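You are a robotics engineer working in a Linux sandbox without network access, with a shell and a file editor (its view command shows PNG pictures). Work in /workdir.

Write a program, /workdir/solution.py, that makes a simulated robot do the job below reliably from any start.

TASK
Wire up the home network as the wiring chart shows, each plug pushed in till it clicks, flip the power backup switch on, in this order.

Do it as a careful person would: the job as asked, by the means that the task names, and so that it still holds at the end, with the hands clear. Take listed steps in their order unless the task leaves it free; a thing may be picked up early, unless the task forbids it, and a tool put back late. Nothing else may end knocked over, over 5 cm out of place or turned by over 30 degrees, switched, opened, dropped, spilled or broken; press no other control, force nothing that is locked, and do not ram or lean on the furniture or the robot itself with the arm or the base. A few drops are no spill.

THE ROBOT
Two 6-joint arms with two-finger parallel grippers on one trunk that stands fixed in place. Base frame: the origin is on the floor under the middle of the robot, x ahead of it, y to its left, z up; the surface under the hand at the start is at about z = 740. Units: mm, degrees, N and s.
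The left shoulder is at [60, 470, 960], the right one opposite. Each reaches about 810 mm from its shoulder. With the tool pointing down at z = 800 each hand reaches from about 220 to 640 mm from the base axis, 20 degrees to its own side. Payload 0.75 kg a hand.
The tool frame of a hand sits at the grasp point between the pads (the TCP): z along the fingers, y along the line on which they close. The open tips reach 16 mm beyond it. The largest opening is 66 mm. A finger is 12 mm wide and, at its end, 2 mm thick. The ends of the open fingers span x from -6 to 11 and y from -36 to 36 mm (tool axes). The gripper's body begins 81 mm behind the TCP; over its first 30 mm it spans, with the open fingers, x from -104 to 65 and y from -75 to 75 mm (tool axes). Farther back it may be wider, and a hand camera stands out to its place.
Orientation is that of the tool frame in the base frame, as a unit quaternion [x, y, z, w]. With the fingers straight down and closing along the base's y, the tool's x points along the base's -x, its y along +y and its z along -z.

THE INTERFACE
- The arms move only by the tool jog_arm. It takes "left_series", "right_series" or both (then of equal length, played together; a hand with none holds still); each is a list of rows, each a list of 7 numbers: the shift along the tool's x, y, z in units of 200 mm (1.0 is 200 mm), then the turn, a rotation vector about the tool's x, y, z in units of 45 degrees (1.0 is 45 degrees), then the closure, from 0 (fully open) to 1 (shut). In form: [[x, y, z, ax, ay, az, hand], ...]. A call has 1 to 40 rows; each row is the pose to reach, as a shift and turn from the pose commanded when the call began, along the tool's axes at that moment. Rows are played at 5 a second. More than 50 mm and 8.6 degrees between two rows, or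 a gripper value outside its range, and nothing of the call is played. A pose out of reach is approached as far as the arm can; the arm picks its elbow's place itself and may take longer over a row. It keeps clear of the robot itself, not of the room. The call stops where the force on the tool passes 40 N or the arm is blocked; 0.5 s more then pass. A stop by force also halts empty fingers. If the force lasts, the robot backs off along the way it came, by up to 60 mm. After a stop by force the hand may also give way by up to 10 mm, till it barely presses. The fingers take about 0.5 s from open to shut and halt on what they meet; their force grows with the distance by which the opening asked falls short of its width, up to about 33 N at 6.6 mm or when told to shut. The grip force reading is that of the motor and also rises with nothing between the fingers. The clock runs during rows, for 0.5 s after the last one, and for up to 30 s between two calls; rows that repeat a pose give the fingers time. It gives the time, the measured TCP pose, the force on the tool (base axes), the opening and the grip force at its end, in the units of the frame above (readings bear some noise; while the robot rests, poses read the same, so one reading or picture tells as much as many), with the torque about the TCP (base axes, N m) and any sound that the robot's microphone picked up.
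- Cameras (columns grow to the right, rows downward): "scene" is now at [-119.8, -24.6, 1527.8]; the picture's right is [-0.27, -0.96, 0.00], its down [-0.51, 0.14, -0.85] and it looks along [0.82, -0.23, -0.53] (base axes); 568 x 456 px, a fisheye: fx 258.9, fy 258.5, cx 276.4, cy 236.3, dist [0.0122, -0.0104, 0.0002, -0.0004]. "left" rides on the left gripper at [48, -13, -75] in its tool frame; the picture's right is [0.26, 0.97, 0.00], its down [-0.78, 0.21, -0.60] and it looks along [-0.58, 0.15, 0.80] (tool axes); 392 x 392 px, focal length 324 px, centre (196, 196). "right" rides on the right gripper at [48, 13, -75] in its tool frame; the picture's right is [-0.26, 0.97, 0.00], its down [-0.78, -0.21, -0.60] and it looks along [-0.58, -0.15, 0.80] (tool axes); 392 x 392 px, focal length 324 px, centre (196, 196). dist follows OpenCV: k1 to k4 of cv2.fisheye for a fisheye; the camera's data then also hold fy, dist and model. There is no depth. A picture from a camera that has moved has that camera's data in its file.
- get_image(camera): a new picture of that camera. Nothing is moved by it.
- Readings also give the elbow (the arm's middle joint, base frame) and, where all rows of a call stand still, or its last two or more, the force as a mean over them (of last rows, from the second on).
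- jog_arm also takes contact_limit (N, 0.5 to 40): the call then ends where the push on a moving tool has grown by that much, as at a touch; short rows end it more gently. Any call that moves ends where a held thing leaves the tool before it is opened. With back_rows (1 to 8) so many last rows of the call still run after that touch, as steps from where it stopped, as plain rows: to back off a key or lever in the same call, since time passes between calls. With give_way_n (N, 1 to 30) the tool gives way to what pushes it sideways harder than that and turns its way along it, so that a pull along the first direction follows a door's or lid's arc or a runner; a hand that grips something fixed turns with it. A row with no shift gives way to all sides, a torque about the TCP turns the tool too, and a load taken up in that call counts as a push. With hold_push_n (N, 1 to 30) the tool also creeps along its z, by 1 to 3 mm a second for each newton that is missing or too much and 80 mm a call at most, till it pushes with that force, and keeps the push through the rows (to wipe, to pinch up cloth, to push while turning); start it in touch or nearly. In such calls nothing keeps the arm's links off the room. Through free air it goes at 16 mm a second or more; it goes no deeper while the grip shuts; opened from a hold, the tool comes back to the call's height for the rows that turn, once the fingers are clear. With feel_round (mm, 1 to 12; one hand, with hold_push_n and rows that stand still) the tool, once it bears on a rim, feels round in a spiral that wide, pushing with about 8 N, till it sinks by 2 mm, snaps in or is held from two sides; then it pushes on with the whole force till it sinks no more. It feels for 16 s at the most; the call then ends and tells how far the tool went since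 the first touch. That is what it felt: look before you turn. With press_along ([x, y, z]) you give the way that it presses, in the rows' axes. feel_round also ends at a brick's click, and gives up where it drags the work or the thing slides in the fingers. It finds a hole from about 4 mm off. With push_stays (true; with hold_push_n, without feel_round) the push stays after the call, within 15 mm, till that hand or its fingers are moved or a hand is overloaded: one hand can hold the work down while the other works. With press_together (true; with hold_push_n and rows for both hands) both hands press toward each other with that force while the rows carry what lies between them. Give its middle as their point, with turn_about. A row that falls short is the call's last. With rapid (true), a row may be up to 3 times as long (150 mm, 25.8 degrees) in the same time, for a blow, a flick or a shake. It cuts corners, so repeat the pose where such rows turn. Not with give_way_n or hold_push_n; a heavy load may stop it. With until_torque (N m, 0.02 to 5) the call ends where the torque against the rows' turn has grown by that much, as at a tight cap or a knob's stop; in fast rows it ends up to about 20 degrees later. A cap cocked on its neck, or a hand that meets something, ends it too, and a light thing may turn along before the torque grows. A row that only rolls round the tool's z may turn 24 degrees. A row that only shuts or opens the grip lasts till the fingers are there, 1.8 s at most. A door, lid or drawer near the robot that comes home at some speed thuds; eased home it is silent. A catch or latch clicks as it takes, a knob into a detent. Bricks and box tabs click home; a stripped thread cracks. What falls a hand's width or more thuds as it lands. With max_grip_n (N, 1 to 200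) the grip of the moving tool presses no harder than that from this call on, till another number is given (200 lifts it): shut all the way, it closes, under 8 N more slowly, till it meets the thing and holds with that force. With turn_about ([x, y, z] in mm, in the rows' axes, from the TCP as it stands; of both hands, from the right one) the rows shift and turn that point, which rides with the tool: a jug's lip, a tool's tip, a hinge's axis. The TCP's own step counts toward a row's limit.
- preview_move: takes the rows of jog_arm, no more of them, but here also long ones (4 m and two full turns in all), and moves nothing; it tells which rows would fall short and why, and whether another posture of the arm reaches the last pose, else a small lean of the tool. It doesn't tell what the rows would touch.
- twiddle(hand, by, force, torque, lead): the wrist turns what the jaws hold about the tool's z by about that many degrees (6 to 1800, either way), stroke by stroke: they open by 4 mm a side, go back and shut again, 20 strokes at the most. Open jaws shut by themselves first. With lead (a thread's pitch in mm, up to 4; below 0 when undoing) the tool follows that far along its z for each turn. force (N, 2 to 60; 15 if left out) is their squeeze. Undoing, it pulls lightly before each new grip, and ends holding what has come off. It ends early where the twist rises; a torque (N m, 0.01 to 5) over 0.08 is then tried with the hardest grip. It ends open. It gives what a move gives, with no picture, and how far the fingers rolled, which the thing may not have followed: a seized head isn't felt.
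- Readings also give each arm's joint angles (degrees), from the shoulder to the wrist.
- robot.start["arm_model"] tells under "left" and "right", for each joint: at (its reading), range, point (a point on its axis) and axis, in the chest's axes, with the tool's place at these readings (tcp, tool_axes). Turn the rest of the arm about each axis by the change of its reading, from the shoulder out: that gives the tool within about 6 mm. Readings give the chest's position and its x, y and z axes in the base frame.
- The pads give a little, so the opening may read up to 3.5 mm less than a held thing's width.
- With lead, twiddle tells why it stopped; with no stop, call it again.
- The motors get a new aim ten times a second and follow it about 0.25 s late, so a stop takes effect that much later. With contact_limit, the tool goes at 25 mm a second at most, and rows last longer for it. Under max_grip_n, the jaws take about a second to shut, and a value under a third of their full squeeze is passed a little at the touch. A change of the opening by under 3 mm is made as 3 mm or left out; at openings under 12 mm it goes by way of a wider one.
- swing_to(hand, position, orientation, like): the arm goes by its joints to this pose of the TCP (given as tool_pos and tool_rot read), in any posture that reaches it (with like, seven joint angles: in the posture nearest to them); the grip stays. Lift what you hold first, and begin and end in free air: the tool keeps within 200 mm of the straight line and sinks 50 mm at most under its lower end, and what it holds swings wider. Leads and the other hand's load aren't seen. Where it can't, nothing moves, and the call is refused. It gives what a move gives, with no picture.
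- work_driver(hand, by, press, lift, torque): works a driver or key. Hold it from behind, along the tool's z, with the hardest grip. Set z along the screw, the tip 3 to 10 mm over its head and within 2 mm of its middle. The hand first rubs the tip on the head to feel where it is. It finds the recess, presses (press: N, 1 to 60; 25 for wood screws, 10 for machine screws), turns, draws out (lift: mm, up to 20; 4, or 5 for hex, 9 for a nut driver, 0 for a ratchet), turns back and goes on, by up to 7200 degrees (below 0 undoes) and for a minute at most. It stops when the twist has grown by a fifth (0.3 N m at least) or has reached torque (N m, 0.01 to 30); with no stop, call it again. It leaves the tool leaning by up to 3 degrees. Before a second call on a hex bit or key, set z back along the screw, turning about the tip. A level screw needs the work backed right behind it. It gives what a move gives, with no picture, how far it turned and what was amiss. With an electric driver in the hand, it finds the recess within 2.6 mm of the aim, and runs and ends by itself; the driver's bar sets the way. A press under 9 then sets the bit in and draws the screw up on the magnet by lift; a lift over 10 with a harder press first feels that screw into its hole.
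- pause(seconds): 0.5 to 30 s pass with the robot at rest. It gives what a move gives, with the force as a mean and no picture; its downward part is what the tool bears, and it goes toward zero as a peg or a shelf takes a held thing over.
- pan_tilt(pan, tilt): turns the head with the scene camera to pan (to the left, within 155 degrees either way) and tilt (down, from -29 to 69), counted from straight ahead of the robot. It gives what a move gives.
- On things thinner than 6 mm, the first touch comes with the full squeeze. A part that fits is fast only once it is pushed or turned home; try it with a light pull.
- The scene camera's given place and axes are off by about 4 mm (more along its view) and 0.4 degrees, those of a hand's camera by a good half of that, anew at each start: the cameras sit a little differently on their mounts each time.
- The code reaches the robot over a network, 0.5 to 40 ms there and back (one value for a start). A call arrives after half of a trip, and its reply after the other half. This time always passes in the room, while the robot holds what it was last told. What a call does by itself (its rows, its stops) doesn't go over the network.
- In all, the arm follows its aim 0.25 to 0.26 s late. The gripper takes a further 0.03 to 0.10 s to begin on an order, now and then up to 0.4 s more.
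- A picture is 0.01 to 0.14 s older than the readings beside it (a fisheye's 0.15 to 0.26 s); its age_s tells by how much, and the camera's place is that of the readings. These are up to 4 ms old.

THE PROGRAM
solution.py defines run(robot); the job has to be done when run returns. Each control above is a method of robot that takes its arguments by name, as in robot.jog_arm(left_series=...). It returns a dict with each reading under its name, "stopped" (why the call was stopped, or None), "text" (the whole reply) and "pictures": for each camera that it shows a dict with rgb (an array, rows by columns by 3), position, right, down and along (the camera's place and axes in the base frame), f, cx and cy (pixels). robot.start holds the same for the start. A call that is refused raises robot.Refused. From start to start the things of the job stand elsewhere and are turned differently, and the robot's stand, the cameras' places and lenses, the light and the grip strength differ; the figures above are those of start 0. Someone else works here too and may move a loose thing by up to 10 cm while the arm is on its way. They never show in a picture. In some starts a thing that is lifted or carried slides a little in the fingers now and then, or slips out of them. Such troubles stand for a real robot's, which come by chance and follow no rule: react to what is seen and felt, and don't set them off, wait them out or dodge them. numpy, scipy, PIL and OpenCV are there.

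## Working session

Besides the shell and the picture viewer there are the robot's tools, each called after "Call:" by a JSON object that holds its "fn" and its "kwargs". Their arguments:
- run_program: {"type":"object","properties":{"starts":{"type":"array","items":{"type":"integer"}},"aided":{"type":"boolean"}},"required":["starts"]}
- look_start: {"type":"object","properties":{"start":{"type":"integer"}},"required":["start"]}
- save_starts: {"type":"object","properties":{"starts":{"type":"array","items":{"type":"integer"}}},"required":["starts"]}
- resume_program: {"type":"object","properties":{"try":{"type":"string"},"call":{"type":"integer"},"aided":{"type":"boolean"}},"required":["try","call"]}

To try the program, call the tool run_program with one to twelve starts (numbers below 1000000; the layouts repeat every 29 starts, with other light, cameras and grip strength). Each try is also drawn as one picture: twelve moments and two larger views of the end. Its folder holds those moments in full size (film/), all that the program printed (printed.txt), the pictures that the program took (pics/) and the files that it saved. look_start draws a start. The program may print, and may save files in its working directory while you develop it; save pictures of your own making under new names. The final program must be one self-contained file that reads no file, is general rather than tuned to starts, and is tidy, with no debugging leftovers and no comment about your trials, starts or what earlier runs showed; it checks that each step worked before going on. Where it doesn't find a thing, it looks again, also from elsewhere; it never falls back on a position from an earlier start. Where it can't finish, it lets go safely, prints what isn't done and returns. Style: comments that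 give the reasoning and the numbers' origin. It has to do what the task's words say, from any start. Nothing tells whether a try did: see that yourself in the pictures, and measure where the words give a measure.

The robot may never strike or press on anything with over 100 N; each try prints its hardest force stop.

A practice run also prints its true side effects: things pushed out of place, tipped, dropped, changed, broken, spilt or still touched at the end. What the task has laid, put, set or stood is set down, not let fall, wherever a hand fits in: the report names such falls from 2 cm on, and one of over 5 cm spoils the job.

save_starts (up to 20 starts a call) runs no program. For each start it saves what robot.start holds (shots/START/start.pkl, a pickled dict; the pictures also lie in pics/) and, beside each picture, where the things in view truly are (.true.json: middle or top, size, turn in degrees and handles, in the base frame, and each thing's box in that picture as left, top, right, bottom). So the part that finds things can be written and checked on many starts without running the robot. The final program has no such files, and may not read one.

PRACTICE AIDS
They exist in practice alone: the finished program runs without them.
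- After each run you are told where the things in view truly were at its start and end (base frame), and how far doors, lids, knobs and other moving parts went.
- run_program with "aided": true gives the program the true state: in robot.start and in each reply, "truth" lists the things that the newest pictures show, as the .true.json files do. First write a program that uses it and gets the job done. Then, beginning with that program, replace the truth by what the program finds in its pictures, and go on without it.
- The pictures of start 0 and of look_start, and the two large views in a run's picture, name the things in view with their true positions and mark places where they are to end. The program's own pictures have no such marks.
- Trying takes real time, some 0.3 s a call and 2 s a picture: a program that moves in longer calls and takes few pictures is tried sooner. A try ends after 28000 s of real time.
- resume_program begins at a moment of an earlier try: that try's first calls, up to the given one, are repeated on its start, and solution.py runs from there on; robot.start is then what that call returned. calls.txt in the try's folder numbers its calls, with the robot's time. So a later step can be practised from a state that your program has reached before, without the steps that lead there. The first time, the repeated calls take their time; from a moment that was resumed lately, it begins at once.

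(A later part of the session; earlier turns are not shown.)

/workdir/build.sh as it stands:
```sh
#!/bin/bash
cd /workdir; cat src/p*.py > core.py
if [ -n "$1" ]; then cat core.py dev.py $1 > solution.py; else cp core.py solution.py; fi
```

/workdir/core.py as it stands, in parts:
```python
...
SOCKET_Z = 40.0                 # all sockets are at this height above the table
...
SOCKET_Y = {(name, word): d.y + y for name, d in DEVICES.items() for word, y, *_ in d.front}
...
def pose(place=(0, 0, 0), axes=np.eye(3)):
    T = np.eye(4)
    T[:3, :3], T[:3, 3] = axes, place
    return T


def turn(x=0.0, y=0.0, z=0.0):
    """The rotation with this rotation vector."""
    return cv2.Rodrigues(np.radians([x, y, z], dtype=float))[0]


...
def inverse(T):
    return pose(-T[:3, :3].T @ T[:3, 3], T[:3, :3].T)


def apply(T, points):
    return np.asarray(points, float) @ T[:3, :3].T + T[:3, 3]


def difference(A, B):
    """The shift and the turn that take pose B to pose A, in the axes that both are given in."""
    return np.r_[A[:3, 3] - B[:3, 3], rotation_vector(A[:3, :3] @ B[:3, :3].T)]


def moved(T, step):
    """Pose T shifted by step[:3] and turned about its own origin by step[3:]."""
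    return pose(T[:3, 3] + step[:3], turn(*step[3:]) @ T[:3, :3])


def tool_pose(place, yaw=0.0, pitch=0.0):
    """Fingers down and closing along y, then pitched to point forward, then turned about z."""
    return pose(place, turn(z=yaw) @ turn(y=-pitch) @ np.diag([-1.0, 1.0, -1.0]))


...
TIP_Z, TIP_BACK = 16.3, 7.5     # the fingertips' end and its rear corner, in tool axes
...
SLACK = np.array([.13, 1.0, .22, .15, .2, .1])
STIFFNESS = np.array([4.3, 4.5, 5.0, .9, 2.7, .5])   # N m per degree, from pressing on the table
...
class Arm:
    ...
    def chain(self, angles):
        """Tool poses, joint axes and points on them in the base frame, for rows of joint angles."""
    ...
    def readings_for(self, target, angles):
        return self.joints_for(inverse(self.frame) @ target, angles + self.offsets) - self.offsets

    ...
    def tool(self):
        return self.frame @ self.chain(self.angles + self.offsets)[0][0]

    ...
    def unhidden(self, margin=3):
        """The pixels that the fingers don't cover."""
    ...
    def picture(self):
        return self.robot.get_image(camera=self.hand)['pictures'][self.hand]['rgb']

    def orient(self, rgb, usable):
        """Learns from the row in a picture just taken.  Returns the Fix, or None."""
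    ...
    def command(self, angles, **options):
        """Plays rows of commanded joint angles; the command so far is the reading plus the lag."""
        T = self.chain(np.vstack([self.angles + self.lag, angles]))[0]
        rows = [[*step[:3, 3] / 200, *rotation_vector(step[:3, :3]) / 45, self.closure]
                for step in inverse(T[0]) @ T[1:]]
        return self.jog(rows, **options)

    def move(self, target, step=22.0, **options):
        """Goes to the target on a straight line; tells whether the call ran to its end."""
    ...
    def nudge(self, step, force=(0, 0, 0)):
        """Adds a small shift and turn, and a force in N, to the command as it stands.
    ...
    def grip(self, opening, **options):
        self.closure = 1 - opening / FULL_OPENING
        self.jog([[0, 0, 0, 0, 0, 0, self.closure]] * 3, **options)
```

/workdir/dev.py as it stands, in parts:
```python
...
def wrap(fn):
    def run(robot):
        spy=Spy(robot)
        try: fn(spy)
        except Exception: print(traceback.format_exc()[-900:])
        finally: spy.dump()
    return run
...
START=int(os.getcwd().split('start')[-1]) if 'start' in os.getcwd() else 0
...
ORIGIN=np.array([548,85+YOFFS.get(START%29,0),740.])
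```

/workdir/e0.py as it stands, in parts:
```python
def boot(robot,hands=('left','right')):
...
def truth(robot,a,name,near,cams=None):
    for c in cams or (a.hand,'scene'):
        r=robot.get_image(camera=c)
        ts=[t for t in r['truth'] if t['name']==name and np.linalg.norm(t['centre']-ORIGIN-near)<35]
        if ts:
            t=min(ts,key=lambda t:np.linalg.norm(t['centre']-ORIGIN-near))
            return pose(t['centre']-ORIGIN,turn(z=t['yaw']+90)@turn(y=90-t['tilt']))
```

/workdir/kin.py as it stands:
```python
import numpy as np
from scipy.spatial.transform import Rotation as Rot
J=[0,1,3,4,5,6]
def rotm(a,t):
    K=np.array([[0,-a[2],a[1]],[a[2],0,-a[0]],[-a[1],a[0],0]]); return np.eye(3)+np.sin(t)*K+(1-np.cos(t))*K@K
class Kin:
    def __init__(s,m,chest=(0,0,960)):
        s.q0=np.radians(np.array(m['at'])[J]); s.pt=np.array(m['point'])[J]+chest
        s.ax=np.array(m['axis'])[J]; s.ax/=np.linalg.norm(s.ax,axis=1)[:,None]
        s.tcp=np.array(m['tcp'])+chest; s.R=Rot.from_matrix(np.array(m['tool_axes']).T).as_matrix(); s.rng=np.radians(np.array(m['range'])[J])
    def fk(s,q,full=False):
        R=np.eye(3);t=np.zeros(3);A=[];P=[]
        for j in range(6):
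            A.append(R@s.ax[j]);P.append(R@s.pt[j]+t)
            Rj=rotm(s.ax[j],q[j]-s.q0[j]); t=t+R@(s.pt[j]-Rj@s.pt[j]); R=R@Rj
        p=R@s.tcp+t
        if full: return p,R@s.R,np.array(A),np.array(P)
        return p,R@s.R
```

```bash
cd /workdir && cat src/p2_arm.py
```

```text
# ------------------------------------------------------------------------------------------------
# The arms
# ------------------------------------------------------------------------------------------------
FULL_OPENING = 66.0
TIP_Z, TIP_BACK = 16.3, 7.5     # the fingertips' end and its rear corner, in tool axes
# A finger's outline as its camera sees it (tool x, distance outward from the pad, tool z), fitted
# to pictures at several openings: up the outer edge, the tip's three corners, up the inner edge.
FINGER = np.array([[11.9, 11.6, -5.5], [TIP_BACK, 2.1, TIP_Z], [TIP_BACK, 0, TIP_Z],
                   [-2.0, 0, TIP_Z - .2], [-19.0, 4.7, -30.5]])
# How far each joint trails its command through friction, from fits of command against reading.
# At the shoulder that is 8 mm of tool height, so every reversal has to take up this slack first.
SLACK = np.array([.13, 1.0, .22, .15, .2, .1])
STIFFNESS = np.array([4.3, 4.5, 5.0, .9, 2.7, .5])   # N m per degree, from pressing on the table
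WRIST_REACH = 592               # shoulder to wrist; the arm is straight, and limp, at 606


def finger_outline(opening, side):
    return FINGER * [1, side, 1] + [0, side * opening / 2, 0]


class Arm:
    """One arm.  Its poses are true ones, in the row frame, as far as they have been learned."""

    def __init__(self, robot, hand, row):
        self.robot, self.hand = robot, hand
        self.side = 1 if hand == 'left' else -1
        model = robot.start['arm_model'][hand]
        self.moving = [0, 1, 3, 4, 5, 6]        # the third of the seven joints is fixed
        chest = np.array(robot.start['chest position'])
        self.zero = np.array(model['at'])[self.moving]
        self.limits = np.array(model['range'])[self.moving]
        self.points = np.array(model['point'])[self.moving] + chest
        axes = np.array(model['axis'])[self.moving]
        self.axes = axes / np.linalg.norm(axes, axis=1)[:, None]
        self.zero_pose = pose(np.array(model['tcp']) + chest,
                              Rotation.from_matrix(np.transpose(model['tool_axes'])).as_matrix())
        # The camera in the tool frame, from the robot's description.
        s = self.side
        self.drawn_mount = pose((48, -13 * s, -75), Rotation.from_matrix(np.transpose(
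            [[.255 * s, .967, 0], [-.7756, .204 * s, -.5975], [-.5775, .153 * s, .802]])).as_matrix())
        self.finger_mount = self.drawn_mount
        self.mount_known = False
        self.row = row
        self.fixes = []
        self.adopt(np.zeros(15))
        self.lag = np.zeros(6)
        self.closure = 0.0
        self.read(robot.start)

    # ---- kinematics

    def chain(self, angles):
        """Tool poses, joint axes and points on them in the base frame, for rows of joint angles."""
        turns = np.radians(np.atleast_2d(angles) - self.zero)
        R, t = np.tile(np.eye(3), (len(turns), 1, 1)), np.zeros((len(turns), 3))
        axes, points = [], []
        for axis, point, angle in zip(self.axes, self.points, turns.T[:, :, None, None]):
            axes.append(R @ axis)
            points.append(R @ point + t)
            K = np.cross(np.eye(3), axis)
            R = R @ (np.eye(3) + np.sin(angle) * K + (1 - np.cos(angle)) * K @ K)
            t = points[-1] - R @ point
        T = np.tile(np.eye(4), (len(turns), 1, 1))
        T[:, :3, :3], T[:, :3, 3] = R, t
        return T @ self.zero_pose, np.stack(axes, 1), np.stack(points, 1)

    def joints_for(self, target, angles):
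        """The joint angles nearest to the given ones that put the tool at a base-frame pose."""
        lever = np.repeat([1, 3.5], 3)          # a degree counts as its arc at the 200 mm hand
        for _ in range(25):
            (T,), (axes,), (points,) = self.chain(angles)
            error = difference(target, T) * lever
            if np.abs(error).max() < .02:
                break
            slope = np.c_[np.radians(np.cross(axes, T[:3, 3] - points)), axes].T * lever[:, None]
            step = np.linalg.solve(slope.T @ slope + .002 * np.eye(6), slope.T @ error)
            angles = angles + step / max(1, np.abs(step).max() / 20)
        return angles

    def readings_for(self, target, angles):
        return self.joints_for(inverse(self.frame) @ target, angles + self.offsets) - self.offsets

    def stretch(self, target):
        """The distance from shoulder to wrist with the tool at the target."""
        return np.linalg.norm(apply(target, (0, 0, -200)) - apply(self.frame, self.points[1]))

    def reaches(self, target):
        return self.stretch(target) < WRIST_REACH

    def read(self, reply):
        self.reply = reply
        # The pose is given more finely than the joint angles, so these are worked out from it.
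        self.angles = self.joints_for(
            pose(reply[self.hand + '_tool_pos'],
                 Rotation.from_quat(reply[self.hand + '_tool_rot']).as_matrix()),
            np.array(reply[self.hand + '_joint angles'])[self.moving])
        self.opening = reply[self.hand + '_grip_width']

    @property
    def tool(self):
        return self.frame @ self.chain(self.angles + self.offsets)[0][0]

    @property
    def camera(self):
        return self.tool @ self.mount

    # ---- learning where the hand truly is

    def adopt(self, errors):
        """Takes on six joint offsets, the base's shift and turn, and the camera's turn."""
        self.errors, self.offsets = errors, errors[:6]
        shoulder = pose(self.points[1])
        self.frame = moved(inverse(self.row) @ shoulder, errors[6:12]) @ inverse(shoulder)
        self.mount = pose(axes=turn(*errors[12:])) @ self.finger_mount

    def learn(self, fix):
        """Fits the arm's errors to all camera fixes so far."""
        # Single fixes scatter by 0.4 mm and 0.1 degrees more than their patches account for.
        spread = np.linalg.inv(fix.information + 1e-4 * np.eye(6)) + np.diag(np.repeat([.4, .1], 3) ** 2)
        self.fixes.append((self.angles, fix.camera, np.linalg.cholesky(np.linalg.inv(spread)).T))
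        angles, seen, weights = (np.array(column) for column in zip(*self.fixes))

        def residuals(errors):
            self.adopt(errors)
            T = self.frame @ self.chain(angles + self.offsets)[0] @ self.mount
            miss = np.c_[T[:, :3, 3] - seen[:, :3, 3],
                         rotation_vector(T[:, :3, :3] @ seen[:, :3, :3].transpose(0, 2, 1))]
            return np.einsum('nij,nj->ni', weights, miss).ravel()

        # Expected sizes: the wrist's joints are off the most; the scene camera gave the row's place
        # within about 10 mm and a degree; the table's height is known.
        sigma = [1, 1, 1, 3, 3, 3, 12, 12, 3, .7, .7, 1.2, .3, .3, .3]
        scales = (200, 50, 12, 3, 2) if len(self.fixes) < 12 else (4, 2)
        self.adopt(robust_fit(residuals, self.errors, np.zeros(15), sigma, scales))

    def measure_mount(self, pictures):
        """Finds the camera's place on the hand from the dark fingers in (picture, opening) pairs."""
        along = np.linspace(.08, .92, 16)[:, None]

        def edges(opening, mount):
            """Pixels on the fingers' two long edges and the tip's, with normals pointing out."""
            pixels, normals = [], []
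            for side in (-1, 1):
                corners = finger_outline(opening, side)
                for k, shares in ((0, along), (2, along[4:12:2]), (3, along)):
                    line = project(mount, corners[k] + shares * (corners[k + 1] - corners[k]))
                    way = (line[-1] - line[0]) / np.linalg.norm(line[-1] - line[0])
                    pixels.append(line)
                    normals.append(np.tile([-way[1] * side, way[0] * side], (len(line), 1)))
            return np.vstack(pixels), np.vstack(normals)

        shift = np.zeros(6)
        for reach in (28, 14, 7, 3):            # pixels; a mount 5 mm off shifts the tips by 18
            marks = []
            for rgb, opening in pictures:
                pixels, normals = edges(opening, moved(self.drawn_mount, shift))
                steps = np.arange(-reach - 2, reach + 2.1, .5)
                profile = sample(cv2.GaussianBlur(grey(rgb), (0, 0), .6),
                                 pixels[:, None] + steps[:, None] * normals[:, None], np.nan)
                rise = np.nan_to_num(profile[:, 4:] - profile[:, :-4])
                contrast = np.nan_to_num(rise / (profile[:, :-4] + .1))
                near = np.abs(np.arange(rise.shape[1]) - contrast.argmax(1)[:, None]) <= 3
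                weight = np.clip(rise, 0, None) * near + 1e-9
                marks.append((pixels + normals * (weight @ steps[2:-2] / weight.sum(1))[:, None],
                              normals, contrast.max(1) > .5))

            def residuals(x):
                return np.concatenate([
                    ((edges(opening, moved(self.drawn_mount, x))[0] - at) * normals).sum(1)[clear]
                    for (_, opening), (at, normals, clear) in zip(pictures, marks)])

            shift = robust_fit(residuals, shift, np.zeros(6), [1, 1, 1, .08, .08, .08],
                               (reach / 2, reach / 4, reach / 8))
        self.finger_mount = moved(self.drawn_mount, shift)
        self.mount_known = True
        self.adopt(self.errors)

    def unhidden(self, margin=3):
        """The pixels that the fingers don't cover."""
        covered = np.zeros((PIXELS, PIXELS), np.uint8)
        for side in (-1, 1):
            p = project(self.mount, finger_outline(self.opening, side))
            outer, inner = (b + 900 * (a - b) / np.linalg.norm(a - b)
                            for a, b in ((p[0], p[1]), (p[4], p[3])))
            fill(covered, np.vstack([outer, p[1:4], inner, outer + inner - p[2]]))
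        margin = margin if self.mount_known else 20
        return cv2.dilate(covered, np.ones((2 * margin + 1,) * 2)) == 0

    def picture(self):
        return self.robot.get_image(camera=self.hand)['pictures'][self.hand]['rgb']

    def orient(self, rgb, usable):
        """Learns from the row in a picture just taken.  Returns the Fix, or None."""
        practised = len(self.fixes) >= 5
        # Before anything is learned the camera may be off by 6 degrees and 15 mm: 50 pixels.
        doubt, reach = ((1.0, .3), 9) if practised else ((8, 4), 55)
        fix = locate_camera(rgb, usable, self.camera, doubt, reach)
        if fix is not None and fix.count >= (6 if practised else 25):
            self.learn(fix)
        return fix

    # ---- moving

    def jog(self, rows, **options):
        self.read(self.robot.jog_arm(**{self.hand + '_series': rows}, **options))
        return self.reply

    def command(self, angles, **options):
        """Plays rows of commanded joint angles; the command so far is the reading plus the lag."""
        T = self.chain(np.vstack([self.angles + self.lag, angles]))[0]
        rows = [[*step[:3, 3] / 200, *rotation_vector(step[:3, :3]) / 45, self.closure]
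                for step in inverse(T[0]) @ T[1:]]
        return self.jog(rows, **options)

    def move(self, target, step=22.0, **options):
        """Goes to the target on a straight line; tells whether the call ran to its end."""
        start = self.tool
        way = difference(target, start)
        count = int(max(np.linalg.norm(way[:3]) / step, np.linalg.norm(way[3:]) / 4.5)) + 1
        if count > 36:
            return self.move(moved(start, way / 2), step, **options) and self.move(target, step, **options)
        angles, lag, rows = self.angles, self.lag, []
        for share in np.arange(1, count + 1) / count:
            before, angles = angles, self.readings_for(moved(start, way * share), angles)
            # A joint that is to stay within a few hundredths of a degree is left where it is.
            lag = np.where(np.abs(angles - before) > .03 / count, SLACK * np.sign(angles - before), lag)
            if not rows and np.abs(lag - self.lag).max() > .2:
                rows.append(before + lag)
            rows.append(angles + lag)
        began = self.angles
        stopped = self.command(rows + rows[-1:], **options)['stopped']
        # A joint that has truly moved trails by its whole slack, the others by what is left over.
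        turned = (np.abs(self.angles - began) > .3) & (np.abs(lag) == SLACK)
        self.lag = np.where(turned, lag, np.clip(rows[-1] - self.angles, -SLACK, SLACK))
        if stopped:
            self.lag = np.zeros(6)
        return not stopped

    def settle(self, target, within=.7, tries=4):
        """Moves until the tool is within so many mm of the target; a degree counts as 1 mm."""
        for _ in range(tries):
            if np.linalg.norm(difference(target, self.tool)) < within or not self.move(target):
                break
        return np.linalg.norm(difference(target, self.tool))

    def nudge(self, step, force=(0, 0, 0)):
        """Adds a small shift and turn, and a force in N, to the command as it stands.

        A blocked tool that is merely told to go on pushes sideways half as hard as ahead, because
        the joints differ in stiffness.  So force is asked for as the joint torques that make it.
        """
        (T,), (axes,), (points,) = self.chain(self.angles + self.offsets)
        torques = np.cross(axes, T[:3, 3] - points) @ (self.frame[:3, :3].T @ force) / 1000
        aim = self.readings_for(moved(self.tool, step), self.angles) + self.lag + torques / STIFFNESS
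        stopped = self.command([(self.angles + self.lag + aim) / 2, aim, aim])['stopped']
        self.lag = np.zeros(6) if stopped else aim - self.angles
        return not stopped

    def grip(self, opening, **options):
        self.closure = 1 - opening / FULL_OPENING
        self.jog([[0, 0, 0, 0, 0, 0, self.closure]] * 3, **options)
```

```bash
cd /workdir && cat dev.py e0.py e3.py tools.py data.py; ls runs; du -sh runs; df -h . | tail -1
```

```text
import pickle, time, traceback
np.set_printoptions(precision=2,suppress=True,linewidth=170)
class Spy:
    def __init__(s,robot): s._r=robot; s.start=robot.start; s.Refused=robot.Refused; s.log=[('start',{},robot.start)]; s.notes=[]
    def __getattr__(s,n):
        f=getattr(s._r,n)
        def g(**k):
            r=f(**k); s.log.append((n,k,r)); return r
        return g
    def dump(s): pickle.dump(s.log,open('log.pkl','wb')); pickle.dump(s.notes,open('notes.pkl','wb'))
def wrap(fn):
    def run(robot):
        spy=Spy(robot)
        try: fn(spy)
        except Exception: print(traceback.format_exc()[-900:])
        finally: spy.dump()
    return run
import os
START=int(os.getcwd().split('start')[-1]) if 'start' in os.getcwd() else 0
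YOFFS={2:-100,3:-50,11:100,12:50,14:-100,17:-50,19:100}
ORIGIN=np.array([548,85+YOFFS.get(START%29,0),740.])
def boot(robot,hands=('left','right')):
    arms=[Arm(robot,h,pose((0,0,0))) for h in('left','right')]
    for a in arms: a.move(tool_pose((300,420*a.side,1050)))
    robot.pan_tilt(pan=0,tilt=48)
    row,sc=find_row(robot.get_image(camera='scene')['pictures']['scene'])
    for a in arms:
        if a.hand not in hands: continue
        a.row=row;a.adopt(a.errors);s=a.side;y0=-row[1,3]
        P=[]
        a.move(tool_pose((-150,y0+250*s,170),0,10));P.append((a.picture(),a.opening));a.grip(30);P.append((a.picture(),a.opening));a.measure_mount(P);a.grip(66)
        for x,y,z,yaw,p in((-150,250,170,0,10),(-100,330,130,-25,5),(-110,300,60,-20,30),(-80,200,60,20,20),(-140,130,120,25,25),(-90,60,110,-20,25),(-60,30,60,0,35),(-160,50,70,-15,20)):
            a.move(tool_pose((x,y0+y*s,z),yaw*s,p));a.orient(a.picture(),a.unhidden())
        a.move(tool_pose((-200,y0+420*s,250)))
    return {a.hand:a for a in arms},row
def truth(robot,a,name,near,cams=None):
    for c in cams or (a.hand,'scene'):
        r=robot.get_image(camera=c)
        ts=[t for t in r['truth'] if t['name']==name and np.linalg.norm(t['centre']-ORIGIN-near)<35]
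        if ts:
            t=min(ts,key=lambda t:np.linalg.norm(t['centre']-ORIGIN-near))
            return pose(t['centre']-ORIGIN,turn(z=t['yaw']+90)@turn(y=90-t['tilt']))
def main(robot):
    h,name,c,yaw,p,sock,L=(('left','yellow network plug',(515,254),-12,22,('modem','LAN'),51),('left','orange power plug',(456,146),6,25,('router','12V'),48),('right','purple usb plug',(505,-246),-21,22,('desktop disk','USB'),47),('right','green audio plug',(506,-90),0,30,('mini computer','AUDIO'),52))[START//29%4]
    arms,row=boot(robot,[h]);a=arms[h]
    P=pose(np.r_[c,746]-ORIGIN,turn(z=yaw))
    R=tool_pose((0,0,0),yaw,p);g=pose(apply(P,(0,0,0))*[1,1,0]+[0,0,1.2])@R@pose((-TIP_BACK,0,-TIP_Z));g=pose(-4*P[:3,0])@g
    a.grip(34);a.move(pose((-20,0,100))@g);a.move(pose((0,0,25))@g);a.orient(a.picture(),a.unhidden());a.move(pose((0,0,5))@g);a.move(g);a.picture()
    a.grip(0);a.picture()
    a.move(pose((-25,0,40))@a.tool)
    H=[inverse(a.tool)@truth(robot,a,name,a.tool[:3,3])@pose((L/2,0,0))];H0=H[0]
    S=pose((0,SOCKET_Y[sock],SOCKET_Z))
    hand=lambda:moved(H[-1],np.mean([difference(x,H[-1]) for x in H],0))
    def see(): 
        T=truth(robot,a,name,a.tool[:3,3]);return T if T is None else T@pose((L/2,0,0))
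    for dy,dz in((0,0),(1.2,0),(0,1.2),(0,-1.2),(-1.2,0),(0,2),(0,-2),(2,0),(0,0)):
        G=pose((0,dy,dz))@S
        a.move(pose((-42,0,0))@G@inverse(hand()));H=[inverse(a.tool)@see()]
        a.move(pose((-24,0,0))@G@inverse(hand()));a.orient(a.picture(),a.unhidden())
        owed=0;F=0;out=[];back=0;dF=0;res='?'
        for i in range(40):
            off=difference(a.tool@hand(),G)
            if off[0]<-3: H.append(inverse(a.tool)@see());off=difference(a.tool@hand(),G)
            step=3.5 if off[0]<-7 else 1.5
            ok=a.nudge(np.r_[step-back,-.4*off[1:]],(dF,0,0));now=difference(a.tool@hand(),S)
            gain=now[0]-off[0];back=dF=0
            if now[0]>-3: owed=max(0,owed+step-gain-.15)
            if now[0]>-1 and not out: at=now
            if now[0]>-1: out.append(f"{now[0]:.1f}/{-a.reply[h+'_force'][0]:.0f}" if ok else 'stop')
            if a.reply.get('heard'): res=a.reply['heard'];break
            if not ok: res='stop';break
            if now[0]<2.5:
                if owed>2.2: res='face';break
            elif owed>1:
                back=owed;dF=2.3*owed;F+=dF;owed=0
                if F>28: res='stuck';break
        T=see()
        print((dy,dz),at[[1,2,4]].round(1),res,' '.join(out),difference(T,S)[[0,1,2,4]].round(),difference(inverse(a.tool)@T,hand())[[0,2,4]].round(1),a.reply.get(h+'_force'),flush=True)
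        if ok: a.nudge(np.r_[-owed-1,np.zeros(5)],(-F,0,0))
        a.lag=np.clip(a.lag,-SLACK,SLACK)
        ok=a.move(pose((-8,0,0))@a.tool,step=2) and a.move(pose((-20,0,0))@a.tool,step=5)
        if not ok: print('   pull',a.reply['stopped'][:90]);ok=a.move(pose((-30,0,0))@a.tool,step=4)
        T=see()
        if T is None or not ok or a.opening<5: print('stuck',a.opening);break
        H=[inverse(a.tool)@T]
        if np.abs(difference(H[0],H0)).max()>10: print('pivoted',difference(H[0],H0));break
run=wrap(main)
import pickle, json, numpy as np, cv2, glob, os
def load(s): return pickle.load(open(f'/workdir/shots/{s}/start.pkl','rb'))
def save(name,rgb,scale=1):
    if scale!=1: rgb=cv2.resize(rgb,None,fx=scale,fy=scale,interpolation=cv2.INTER_CUBIC)
    cv2.imwrite(f'/workdir/v/{name}.png',rgb[...,::-1] if rgb.ndim==3 else rgb)
def grid(ims,n):
    h=max(i.shape[0] for i in ims); w=max(i.shape[1] for i in ims)
    rows=(len(ims)+n-1)//n
    G=np.zeros((rows*h,n*w,3),np.uint8)
    for k,i in enumerate(ims):
        if i.ndim==2: i=np.dstack([i]*3)
        G[k//n*h:k//n*h+i.shape[0],k%n*w:k%n*w+i.shape[1]]=i
    return G
def rd(p): return cv2.imread(p)[...,::-1].copy()
def project(c,P):
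    P=np.asarray(P,float)-np.array(c['position'])
    x=P@np.array(c['right']);y=P@np.array(c['down']);z=P@np.array(c['along'])
    if c.get('model')=='fisheye':
        r=np.hypot(x,y)+1e-9;t=np.arctan2(r,z);k=c['dist']
        td=t*(1+k[0]*t**2+k[1]*t**4+k[2]*t**6+k[3]*t**8)
        return np.stack([c['f']*td*x/r+c['cx'],c['fy']*td*y/r+c['cy']],-1)
    return np.stack([c['f']*x/z+c['cx'],c['f']*y/z+c['cy']],-1)
def ortho(c,z,x0,x1,y0,y1,s=1):
    X,Y=np.meshgrid(np.arange(x1,x0,-1/s),np.arange(y1,y0,-1/s),indexing='ij')
    uv=project(c,np.dstack([X,Y,0*X+z])).astype(np.float32)
    return cv2.remap(c['rgb'],uv[...,0],uv[...,1],cv2.INTER_CUBIC)
from tools import *
from kin import *
YOFF={0:0,1:0,2:-100,3:-50,4:0,5:0,6:0,7:0,8:0,9:0,10:0,11:100,12:50,13:0,14:-100,15:0,16:0,17:-50,18:0,19:100}
def views(run):
    L=pickle.load(open(f'/workdir/runs/{run}/log.pkl','rb'));V=[];last=prev=L[0][2]
    for n,k,r in L:
        if 'left_tool_pos' in r: prev,last=last,r
        if n=='get_image' and k['camera']!='scene':
            h=k['camera'];c=r['pictures'][h]
            V.append(dict(run=run,h=h,rgb=c['rgb'],P=np.array(c['position']),R=Rot.from_matrix(np.array([c['right'],c['down'],c['along']]).T).as_matrix(),
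              q=np.radians(np.array(last[h+'_joint angles'])[J]),qp=np.radians(np.array(prev[h+'_joint angles'])[J]),tp=np.array(last[h+'_tool_pos']),tR=Rot.from_quat(last[h+'_tool_rot']).as_matrix(),w=last[h+'_grip_width'],
              F=np.r_[last[h+'_force'],last[h+'_torque']],truth=r.get('truth'),K=Kin(L[0][2]['arm_model'][h])))
    return V
002_start1
003_start0
004_start0
005_start0
006_start1
006_start14
006_start4
006_start7
007_start0
008_start0
008_start2
009_start0
010_start0
010_start29
010_start58
010_start87
011_start0
012_start0
013_start0
013_start29
013_start58
013_start87
014_start0
014_start29
014_start58
014_start87
015_start0
015_start29
015_start58
015_start87
1.3G	runs
/dev/vda        252G  2.7G   79G   4% /
```

View /workdir/start0/pics/000_scene.png

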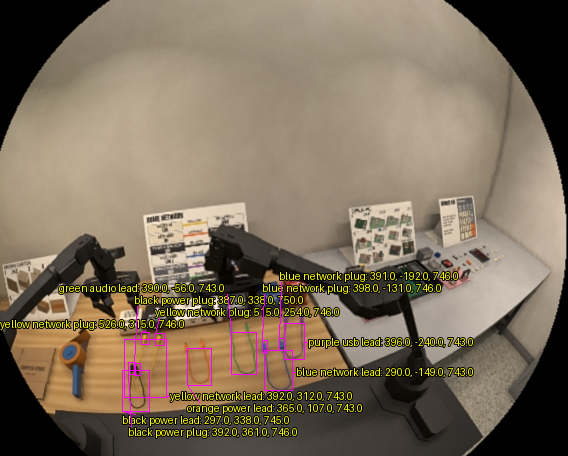

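```bash
cd /workdir && for s in 0 29 58 87; do echo == $s; cat runs/015_start$s/printed.txt; done; ls runs/015_start0 runs/015_start0/film; cat plot.py
```

```text
== 0
(0, 0) [-0.3 -0.1 -0.2] snap 1.2/7 1.8/9 2.9/10 3.6/9 4.3/14 5.6/10 7.2/15 7.6/14 8.2/18 9.0/22 9.2/23 12.9/17 [12.  0.  0.  0.] [ 0.4 -0.2  0.1] [-17.2, 0.8, 1.1]
(1.2, 0) [ 0.9  0.5 -0.1] snap -0.7/7 0.2/8 2.0/8 2.4/10 3.4/11 4.3/13 6.2/12 6.7/14 7.5/15 7.8/14 8.0/16 8.4/20 8.8/21 11.4/19 13.3/21 [14.  0.  0.  0.] [-0.4 -0.3  0.3] [-20.7, -1.2, -1.7]
(0, 1.2) [-0.   1.5  0.1] snap -0.1/8 0.2/7 1.3/6 2.6/6 3.2/9 3.6/11 4.6/14 6.2/14 6.8/11 7.4/12 7.8/16 8.0/19 8.4/20 8.6/22 9.0/22 10.8/22 13.2/21 [12.  0.  1.  1.] [ 0.6 -0.4  1.1] [-21.1, 1.7, -10.1]
(0, -1.2) [ 0.3 -0.8 -0.2] snap -0.8/6 0.4/8 1.6/11 1.8/10 2.6/10 3.8/9 4.1/12 6.3/10 7.1/17 7.4/19 8.2/20 8.9/26 11.1/18 12.7/16 [12.  0. -0. -2.] [-0.1 -0.7 -1.8] [-16.3, 0.3, 0.3]
(-1.2, 0) [-1.7  0.3 -0.2] snap 0.3/8 1.6/8 2.2/9 3.0/11 4.3/9 5.7/10 6.9/13 7.5/16 8.7/18 9.4/23 9.3/24 12.7/18 [12.  0.  0.  0.] [ 0.1 -0.3  0.2] [-18.0, 3.0, 1.5]
(0, 2) [ 0.2  2.4 -0.1] stuck 0.1/4 0.6/6 1.4/8 2.2/10 3.4/12 4.6/13 5.1/12 5.4/11 6.3/12 6.6/15 7.4/19 7.7/24 8.0/23 8.2/23 8.5/23 8.7/28 9.0/29 [8. 0. 0. 2.] [ 0.4 -0.3  1.8] [-29.4, 0.9, -9.4]
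(0, -2) [-0.5 -2.  -0.1] face 0.5/8 0.8/6 1.6/10 1.6/16 [ 2.  0. -2.  0.] [-0.  -0.4 -0.4] [-16.0, 1.5, 5.0]
(2, 0) [ 3.2 -0.8 -0.2] face -1.0/6 0.3/11 0.2/10 0.3/15 [ 0.  3. -1.  0.] [-0.4 -0.6 -0.4] [-15.2, 3.3, 3.9]
(0, 0) [0.3 0.6 0.1] snap 0.2/7 1.9/8 2.7/10 3.9/11 4.6/13 6.4/10 7.1/13 8.1/16 8.7/20 9.6/15 10.7/16 13.2/16 [12.  0.  0.  0.] [ 0.7 -0.3  0.2] [-16.5, 2.0, 3.6]
== 29
(0, 0) [-0.1  0.1  0. ] face 0.2/8 0.4/8 0.8/15 1.0/15 [1. 0. 0. 0.] [-0.  -0.1 -0.2] [-15.2, 9.5, 6.6]
(1.2, 0) [ 0.3 -0.  -0. ] face 0.0/8 0.1/9 1.2/10 1.6/12 [1. 0. 0. 0.] [ 0.5 -0.3 -0.1] [-11.8, 6.6, 1.9]
(0, 1.2) [-0.2  0.8  0.3] face -0.7/7 0.4/10 1.1/12 1.6/12 2.2/10 [2. 0. 0. 0.] [ 0.2 -0.1 -0.2] [-10.3, 5.8, 3.2]
(0, -1.2) [ 0.3 -2.   0.1] face -0.5/7 0.6/10 1.1/12 1.4/14 [ 1.  0. -1. -1.] [ 0.3 -0.4 -1.1] [-14.2, 8.1, 3.6]
(-1.2, 0) [-1.3  0.1  0.2] face -0.4/8 -0.0/8 0.1/11 [0. 0. 0. 0.] [-0.  -0.3 -0.2] [-11.1, 8.3, 3.0]
(0, 2) [ 0.9  1.6 -0. ] face 0.6/7 0.4/12 1.3/10 1.4/10 [ 1.  0. -0.  1.] [0.5 0.2 0.8] [-10.4, 5.3, 0.9]
(0, -2) [ 0.2 -1.4 -0. ] face -0.3/8 -0.2/11 0.0/16 [-0.  0. -1. -1.] [-0.2 -0.6 -1.4] [-15.7, 7.3, 9.8]
(2, 0) [ 4.2 -1.1  0.2] face -0.2/8 0.4/10 1.1/10 1.7/10 [2. 0. 0. 0.] [-0.4 -0.2 -0.1] [-10.3, 5.9, 2.9]
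(0, 0) [-0.3  0.5 -0.1] face -1.0/8 0.4/7 0.9/3 1.0/10 [1. 0. 0. 0.] [-0.3 -0.6 -0.4] [-10.0, 6.7, 3.0]
== 58
(0, 0) [ 0.1 -0.1 -0. ] face -1.0/6 -0.7/7 0.4/9 0.8/15 [0. 1. 0. 0.] [ 0.2 -0.3 -0.2] [-14.8, -6.7, 5.2]
(1.2, 0) [1.3 0.  0.1] face -0.9/7 -0.1/8 0.3/10 0.4/12 [ 0.  1. -0.  1.] [-0.   0.1  0.6] [-12.3, -6.6, 4.9]
(0, 1.2) [-0.   0.5  0.3] face -0.2/6 0.4/9 0.9/11 1.6/11 [1. 0. 1. 1.] [-0.  -0.2  0.6] [-10.8, -5.2, 1.8]
(0, -1.2) [-0.3 -1.  -0. ] face -0.7/7 1.0/11 1.5/13 1.9/14 2.2/20 [2. 0. 0. 0.] [-0.4 -0.4 -0.3] [-20.4, -10.3, 10.2]
(-1.2, 0) [-1.1 -0.2  0. ] face -0.4/8 0.7/8 1.2/8 1.8/11 2.4/14 [2. 0. 0. 0.] [-0.1 -0.  -0.1] [-14.3, -5.6, 4.0]
(0, 2) [0.2 1.5 0.1] face 0.6/9 0.5/9 1.0/10 [0. 0. 0. 2.] [0.6 0.2 1.6] [-9.8, -5.5, 0.5]
(0, -2) [ 0.  -2.5 -0. ] face -0.2/9 -0.2/10 -0.1/11 [-1.  0. -3.  1.] [0.4 0.2 0.7] [-11.2, -5.6, 2.8]
(2, 0) [ 2.1  0.1 -0. ] face -0.8/8 0.1/6 0.1/11 0.2/12 [ 0.  2. -1.  0.] [-0.6 -0.7 -0.4] [-12.1, -6.0, 2.5]
(0, 0) [-0.6 -0.1  0.1] face -0.1/7 1.3/10 1.8/13 2.2/15 [2. 1. 0. 0.] [-0.5 -0.4 -0.4] [-15.4, -7.1, 6.7]
== 87
(0, 0) [-0.1  0.1 -0. ] snap -0.5/7 1.0/7 2.0/8 2.9/9 3.4/9 4.3/9 6.2/10 7.1/11 8.5/16 9.1/13 9.7/12 9.9/13 10.2/15 13.1/12 [13.  0.  0.  0.] [0.2 0.  0.4] [-12.4, -1.5, -0.7]
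(1.2, 0) [1.2 0.3 0. ] face -0.3/8 1.2/8 1.3/11 1.4/14 [1. 1. 0. 0.] [-0.1 -1.1 -0.5] [-14.2, -10.7, 5.0]
(0, 1.2) [-0.7  1.   0.1] stuck 0.6/5 1.0/6 2.4/6 2.7/7 3.2/11 3.7/12 4.6/10 4.8/10 6.2/12 7.1/13 7.9/14 8.3/17 8.9/17 9.1/17 9.2/17 9.7/19 10.2/22 11.2/21 12.2/25 12.6/25 [12.  0.  1.  1.] [ 0.3 -0.7  1.2] [-25.4, -3.3, -11.3]
(0, -1.2) [-0.1 -1.9  0. ] snap -0.3/7 0.3/7 2.3/8 3.5/11 4.4/10 4.9/13 7.6/10 8.4/15 9.3/18 9.5/16 10.0/20 10.2/22 13.4/15 [13.  0.  0. -1.] [-0.1 -0.9 -0.6] [-14.9, -5.8, 3.0]
(-1.2, 0) [-0.9 -0.3 -0.1] stuck 1.0/7 1.9/8 3.1/8 3.4/8 4.0/11 4.5/7 7.3/5 7.4/7 7.6/11 7.7/11 7.9/12 8.3/15 9.0/18 9.2/17 10.2/22 10.5/22 [10.  0.  0.  0.] [ 0.2 -0.6  0.1] [-22.2, -1.0, -3.9]
(0, 2) [0.7 1.9 0. ] face -0.9/5 0.2/7 0.9/8 1.1/10 [1. 0. 1. 0.] [-0.  -0.3 -0.1] [-9.5, -5.9, 0.6]
(0, -2) [-0.3 -1.9 -0.1] face -1.0/6 0.5/8 0.7/8 0.8/13 [ 1.  0. -1.  0.] [-0.6 -0.5 -0.2] [-13.4, -8.6, 4.8]
(2, 0) [ 2.8 -0.5 -0.1] face -0.4/7 0.7/6 0.8/9 0.9/16 [1. 2. 0. 0.] [-0.5 -0.7 -0.5] [-15.6, -12.4, 6.5]
(0, 0) [ 0.4 -0.1 -0. ] snap -0.8/7 0.5/7 2.1/9 2.8/8 3.6/10 4.3/11 5.1/14 7.5/7 7.9/13 8.5/16 8.9/16 9.6/20 10.2/23 12.5/18 [13.  0.  0.  0.] [-0.5  0.1  0.1] [-17.6, -4.6, -1.7]
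runs/015_start0:
calls.txt
film
film.png
log.pkl
notes.pkl
pics
printed.txt
solution.py

runs/015_start0/film:
00_0s.png
01_19s.png
02_41s.png
03_64s.png
04_87s.png
05_105s.png
06_131s.png
07_155s.png
08_193s.png
09_239s.png
10_281s.png
11_335s.png
import numpy as np, cv2
def plot(curves,size=(380,380),title='',eq=False):
    W,H=size;im=np.full((H,W,3),255,np.uint8)
    A=np.vstack([np.c_[x,y] for x,y,*_ in curves]);lo,hi=np.nanmin(A,0),np.nanmax(A,0)+1e-9
    f=lambda x,y:np.c_[20+(np.array(x)-lo[0])/(hi-lo)[0]*(W-40),H-20-(np.array(y)-lo[1])/(hi-lo)[1]*(H-40)].round().astype(np.int32)
    z=f([0],[0])[0];cv2.line(im,(z[0],0),(z[0],H),(200,200,200));cv2.line(im,(0,z[1]),(W,z[1]),(200,200,200))
    for x,y,c,*o in curves:
        p=f(x,y)
        if not o: cv2.polylines(im,[p],False,c,1,cv2.LINE_AA)
        for q in p: cv2.circle(im,tuple(q),o[0] if o else 2,c,-1)
    cv2.putText(im,f'{title} x[{lo[0]:.2f},{hi[0]:.2f}] y[{lo[1]:.2f},{hi[1]:.2f}]',(2,12),0,.42,(0,0,0))
    return im
```

```bash
cd /workdir && cat > e6.py <<'EOF'
def press(a,free,step,force):
    (T,), (axes,), (points,) = a.chain(a.angles + a.offsets)
    torques = np.cross(axes, T[:3, 3] - points) @ (a.frame[:3, :3].T @ force) / 1000
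    aim = a.readings_for(moved(a.tool, step), a.angles) + free + torques / STIFFNESS
    stopped = a.command([(a.angles + a.lag + aim) / 2, aim, aim])['stopped']
    a.lag = np.zeros(6) if stopped else aim - a.angles
    return not stopped
def main(robot):
    h,name,c,yaw,p,sock,L=(('left','yellow network plug',(515,254),-12,22,('modem','LAN'),51),('left','orange power plug',(456,146),6,25,('router','12V'),48),('right','purple usb plug',(505,-246),-21,22,('desktop disk','USB'),47),('right','green audio plug',(506,-90),0,30,('mini computer','AUDIO'),52))[START//29%4]
    arms,row=boot(robot,[h]);a=arms[h]
    P=pose(np.r_[c,746]-ORIGIN,turn(z=yaw))
    R=tool_pose((0,0,0),yaw,p);g=pose(apply(P,(0,0,0))*[1,1,0]+[0,0,1.2])@R@pose((-TIP_BACK,0,-TIP_Z));g=pose(-4*P[:3,0])@g
    a.grip(34);a.move(pose((-20,0,100))@g);a.move(pose((0,0,25))@g);a.orient(a.picture(),a.unhidden());a.move(pose((0,0,5))@g);a.move(g);a.picture()
    a.grip(0);a.picture()
    a.move(pose((-25,0,40))@a.tool)
    H=[inverse(a.tool)@truth(robot,a,name,a.tool[:3,3])@pose((L/2,0,0))];H0=H[0]
    S=pose((0,SOCKET_Y[sock],SOCKET_Z))
    hand=lambda:moved(H[-1],np.mean([difference(x,H[-1]) for x in H],0))
    def see(): 
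        T=truth(robot,a,name,a.tool[:3,3]);return T if T is None else T@pose((L/2,0,0))
    for dy,dz in((0,0),(1.2,0),(0,1.2),(0,-1.2),(-1.2,0),(0,2.5),(0,-2.5),(2.5,0),(0,0)):
        G=pose((0,dy,dz))@S
        a.move(pose((-42,0,0))@G@inverse(hand()));H=[inverse(a.tool)@see()]
        a.move(pose((-24,0,0))@G@inverse(hand()));a.orient(a.picture(),a.unhidden())
        owed=0;F=0;out=[];res='?';lags=[]
        for i in range(30):
            off=difference(a.tool@hand(),G)
            if off[0]<-3: H.append(inverse(a.tool)@see());off=difference(a.tool@hand(),G)
            step=3.5 if off[0]<-7 else 1.5
            if off[0]<-1: lags.append(a.lag)
            a.nudge(np.r_[step,-.4*off[1:]]);now=difference(a.tool@hand(),S)
            if now[0]>-.5: break
        at=now;free=np.mean(lags[-3:],0);f0=np.array(a.reply[h+'_force'])
        for i in range(30):
            ok=press(a,free,np.r_[1.2,np.zeros(5)],(F,0,0));before=now;now=difference(a.tool@hand(),S)
            f=np.array(a.reply[h+'_force'])
            out.append(f"{now[0]:.1f}/{F:.0f}" if ok else 'stop')
            if a.reply.get('heard'): res=a.reply['heard'];break
            if not ok: res='stop';break
            if now[0]<2.5 and F>16: res='face';break
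            if F>29: res='stuck';break
            F=max(0,F+2.6*(1.2-(now[0]-before[0])))
        T=see()
        print((dy,dz),at[[1,2,4]].round(1),res,' '.join(out),difference(T,S)[[0,1,2,4]].round(),difference(inverse(a.tool)@T,hand())[[0,2,4]].round(1),f.round(),flush=True)
        if ok: press(a,0*free,np.r_[-1,np.zeros(5)],(0,0,0))
        a.lag=np.clip(a.lag,-SLACK,SLACK)
        ok=a.move(pose((-8,0,0))@a.tool,step=2) and a.move(pose((-20,0,0))@a.tool,step=5)
        if not ok: print('   pull',a.reply['stopped'][:90]);ok=a.move(pose((-30,0,0))@a.tool,step=4)
        T=see()
        if T is None or not ok or a.opening<5: print('stuck',a.opening);break
        H=[inverse(a.tool)@T]
        if np.abs(difference(H[0],H0)).max()>10: print('pivoted',difference(H[0],H0));break
run=wrap(main)
EOF
./build.sh "e0.py e6.py"
```

```text
(no output)
```

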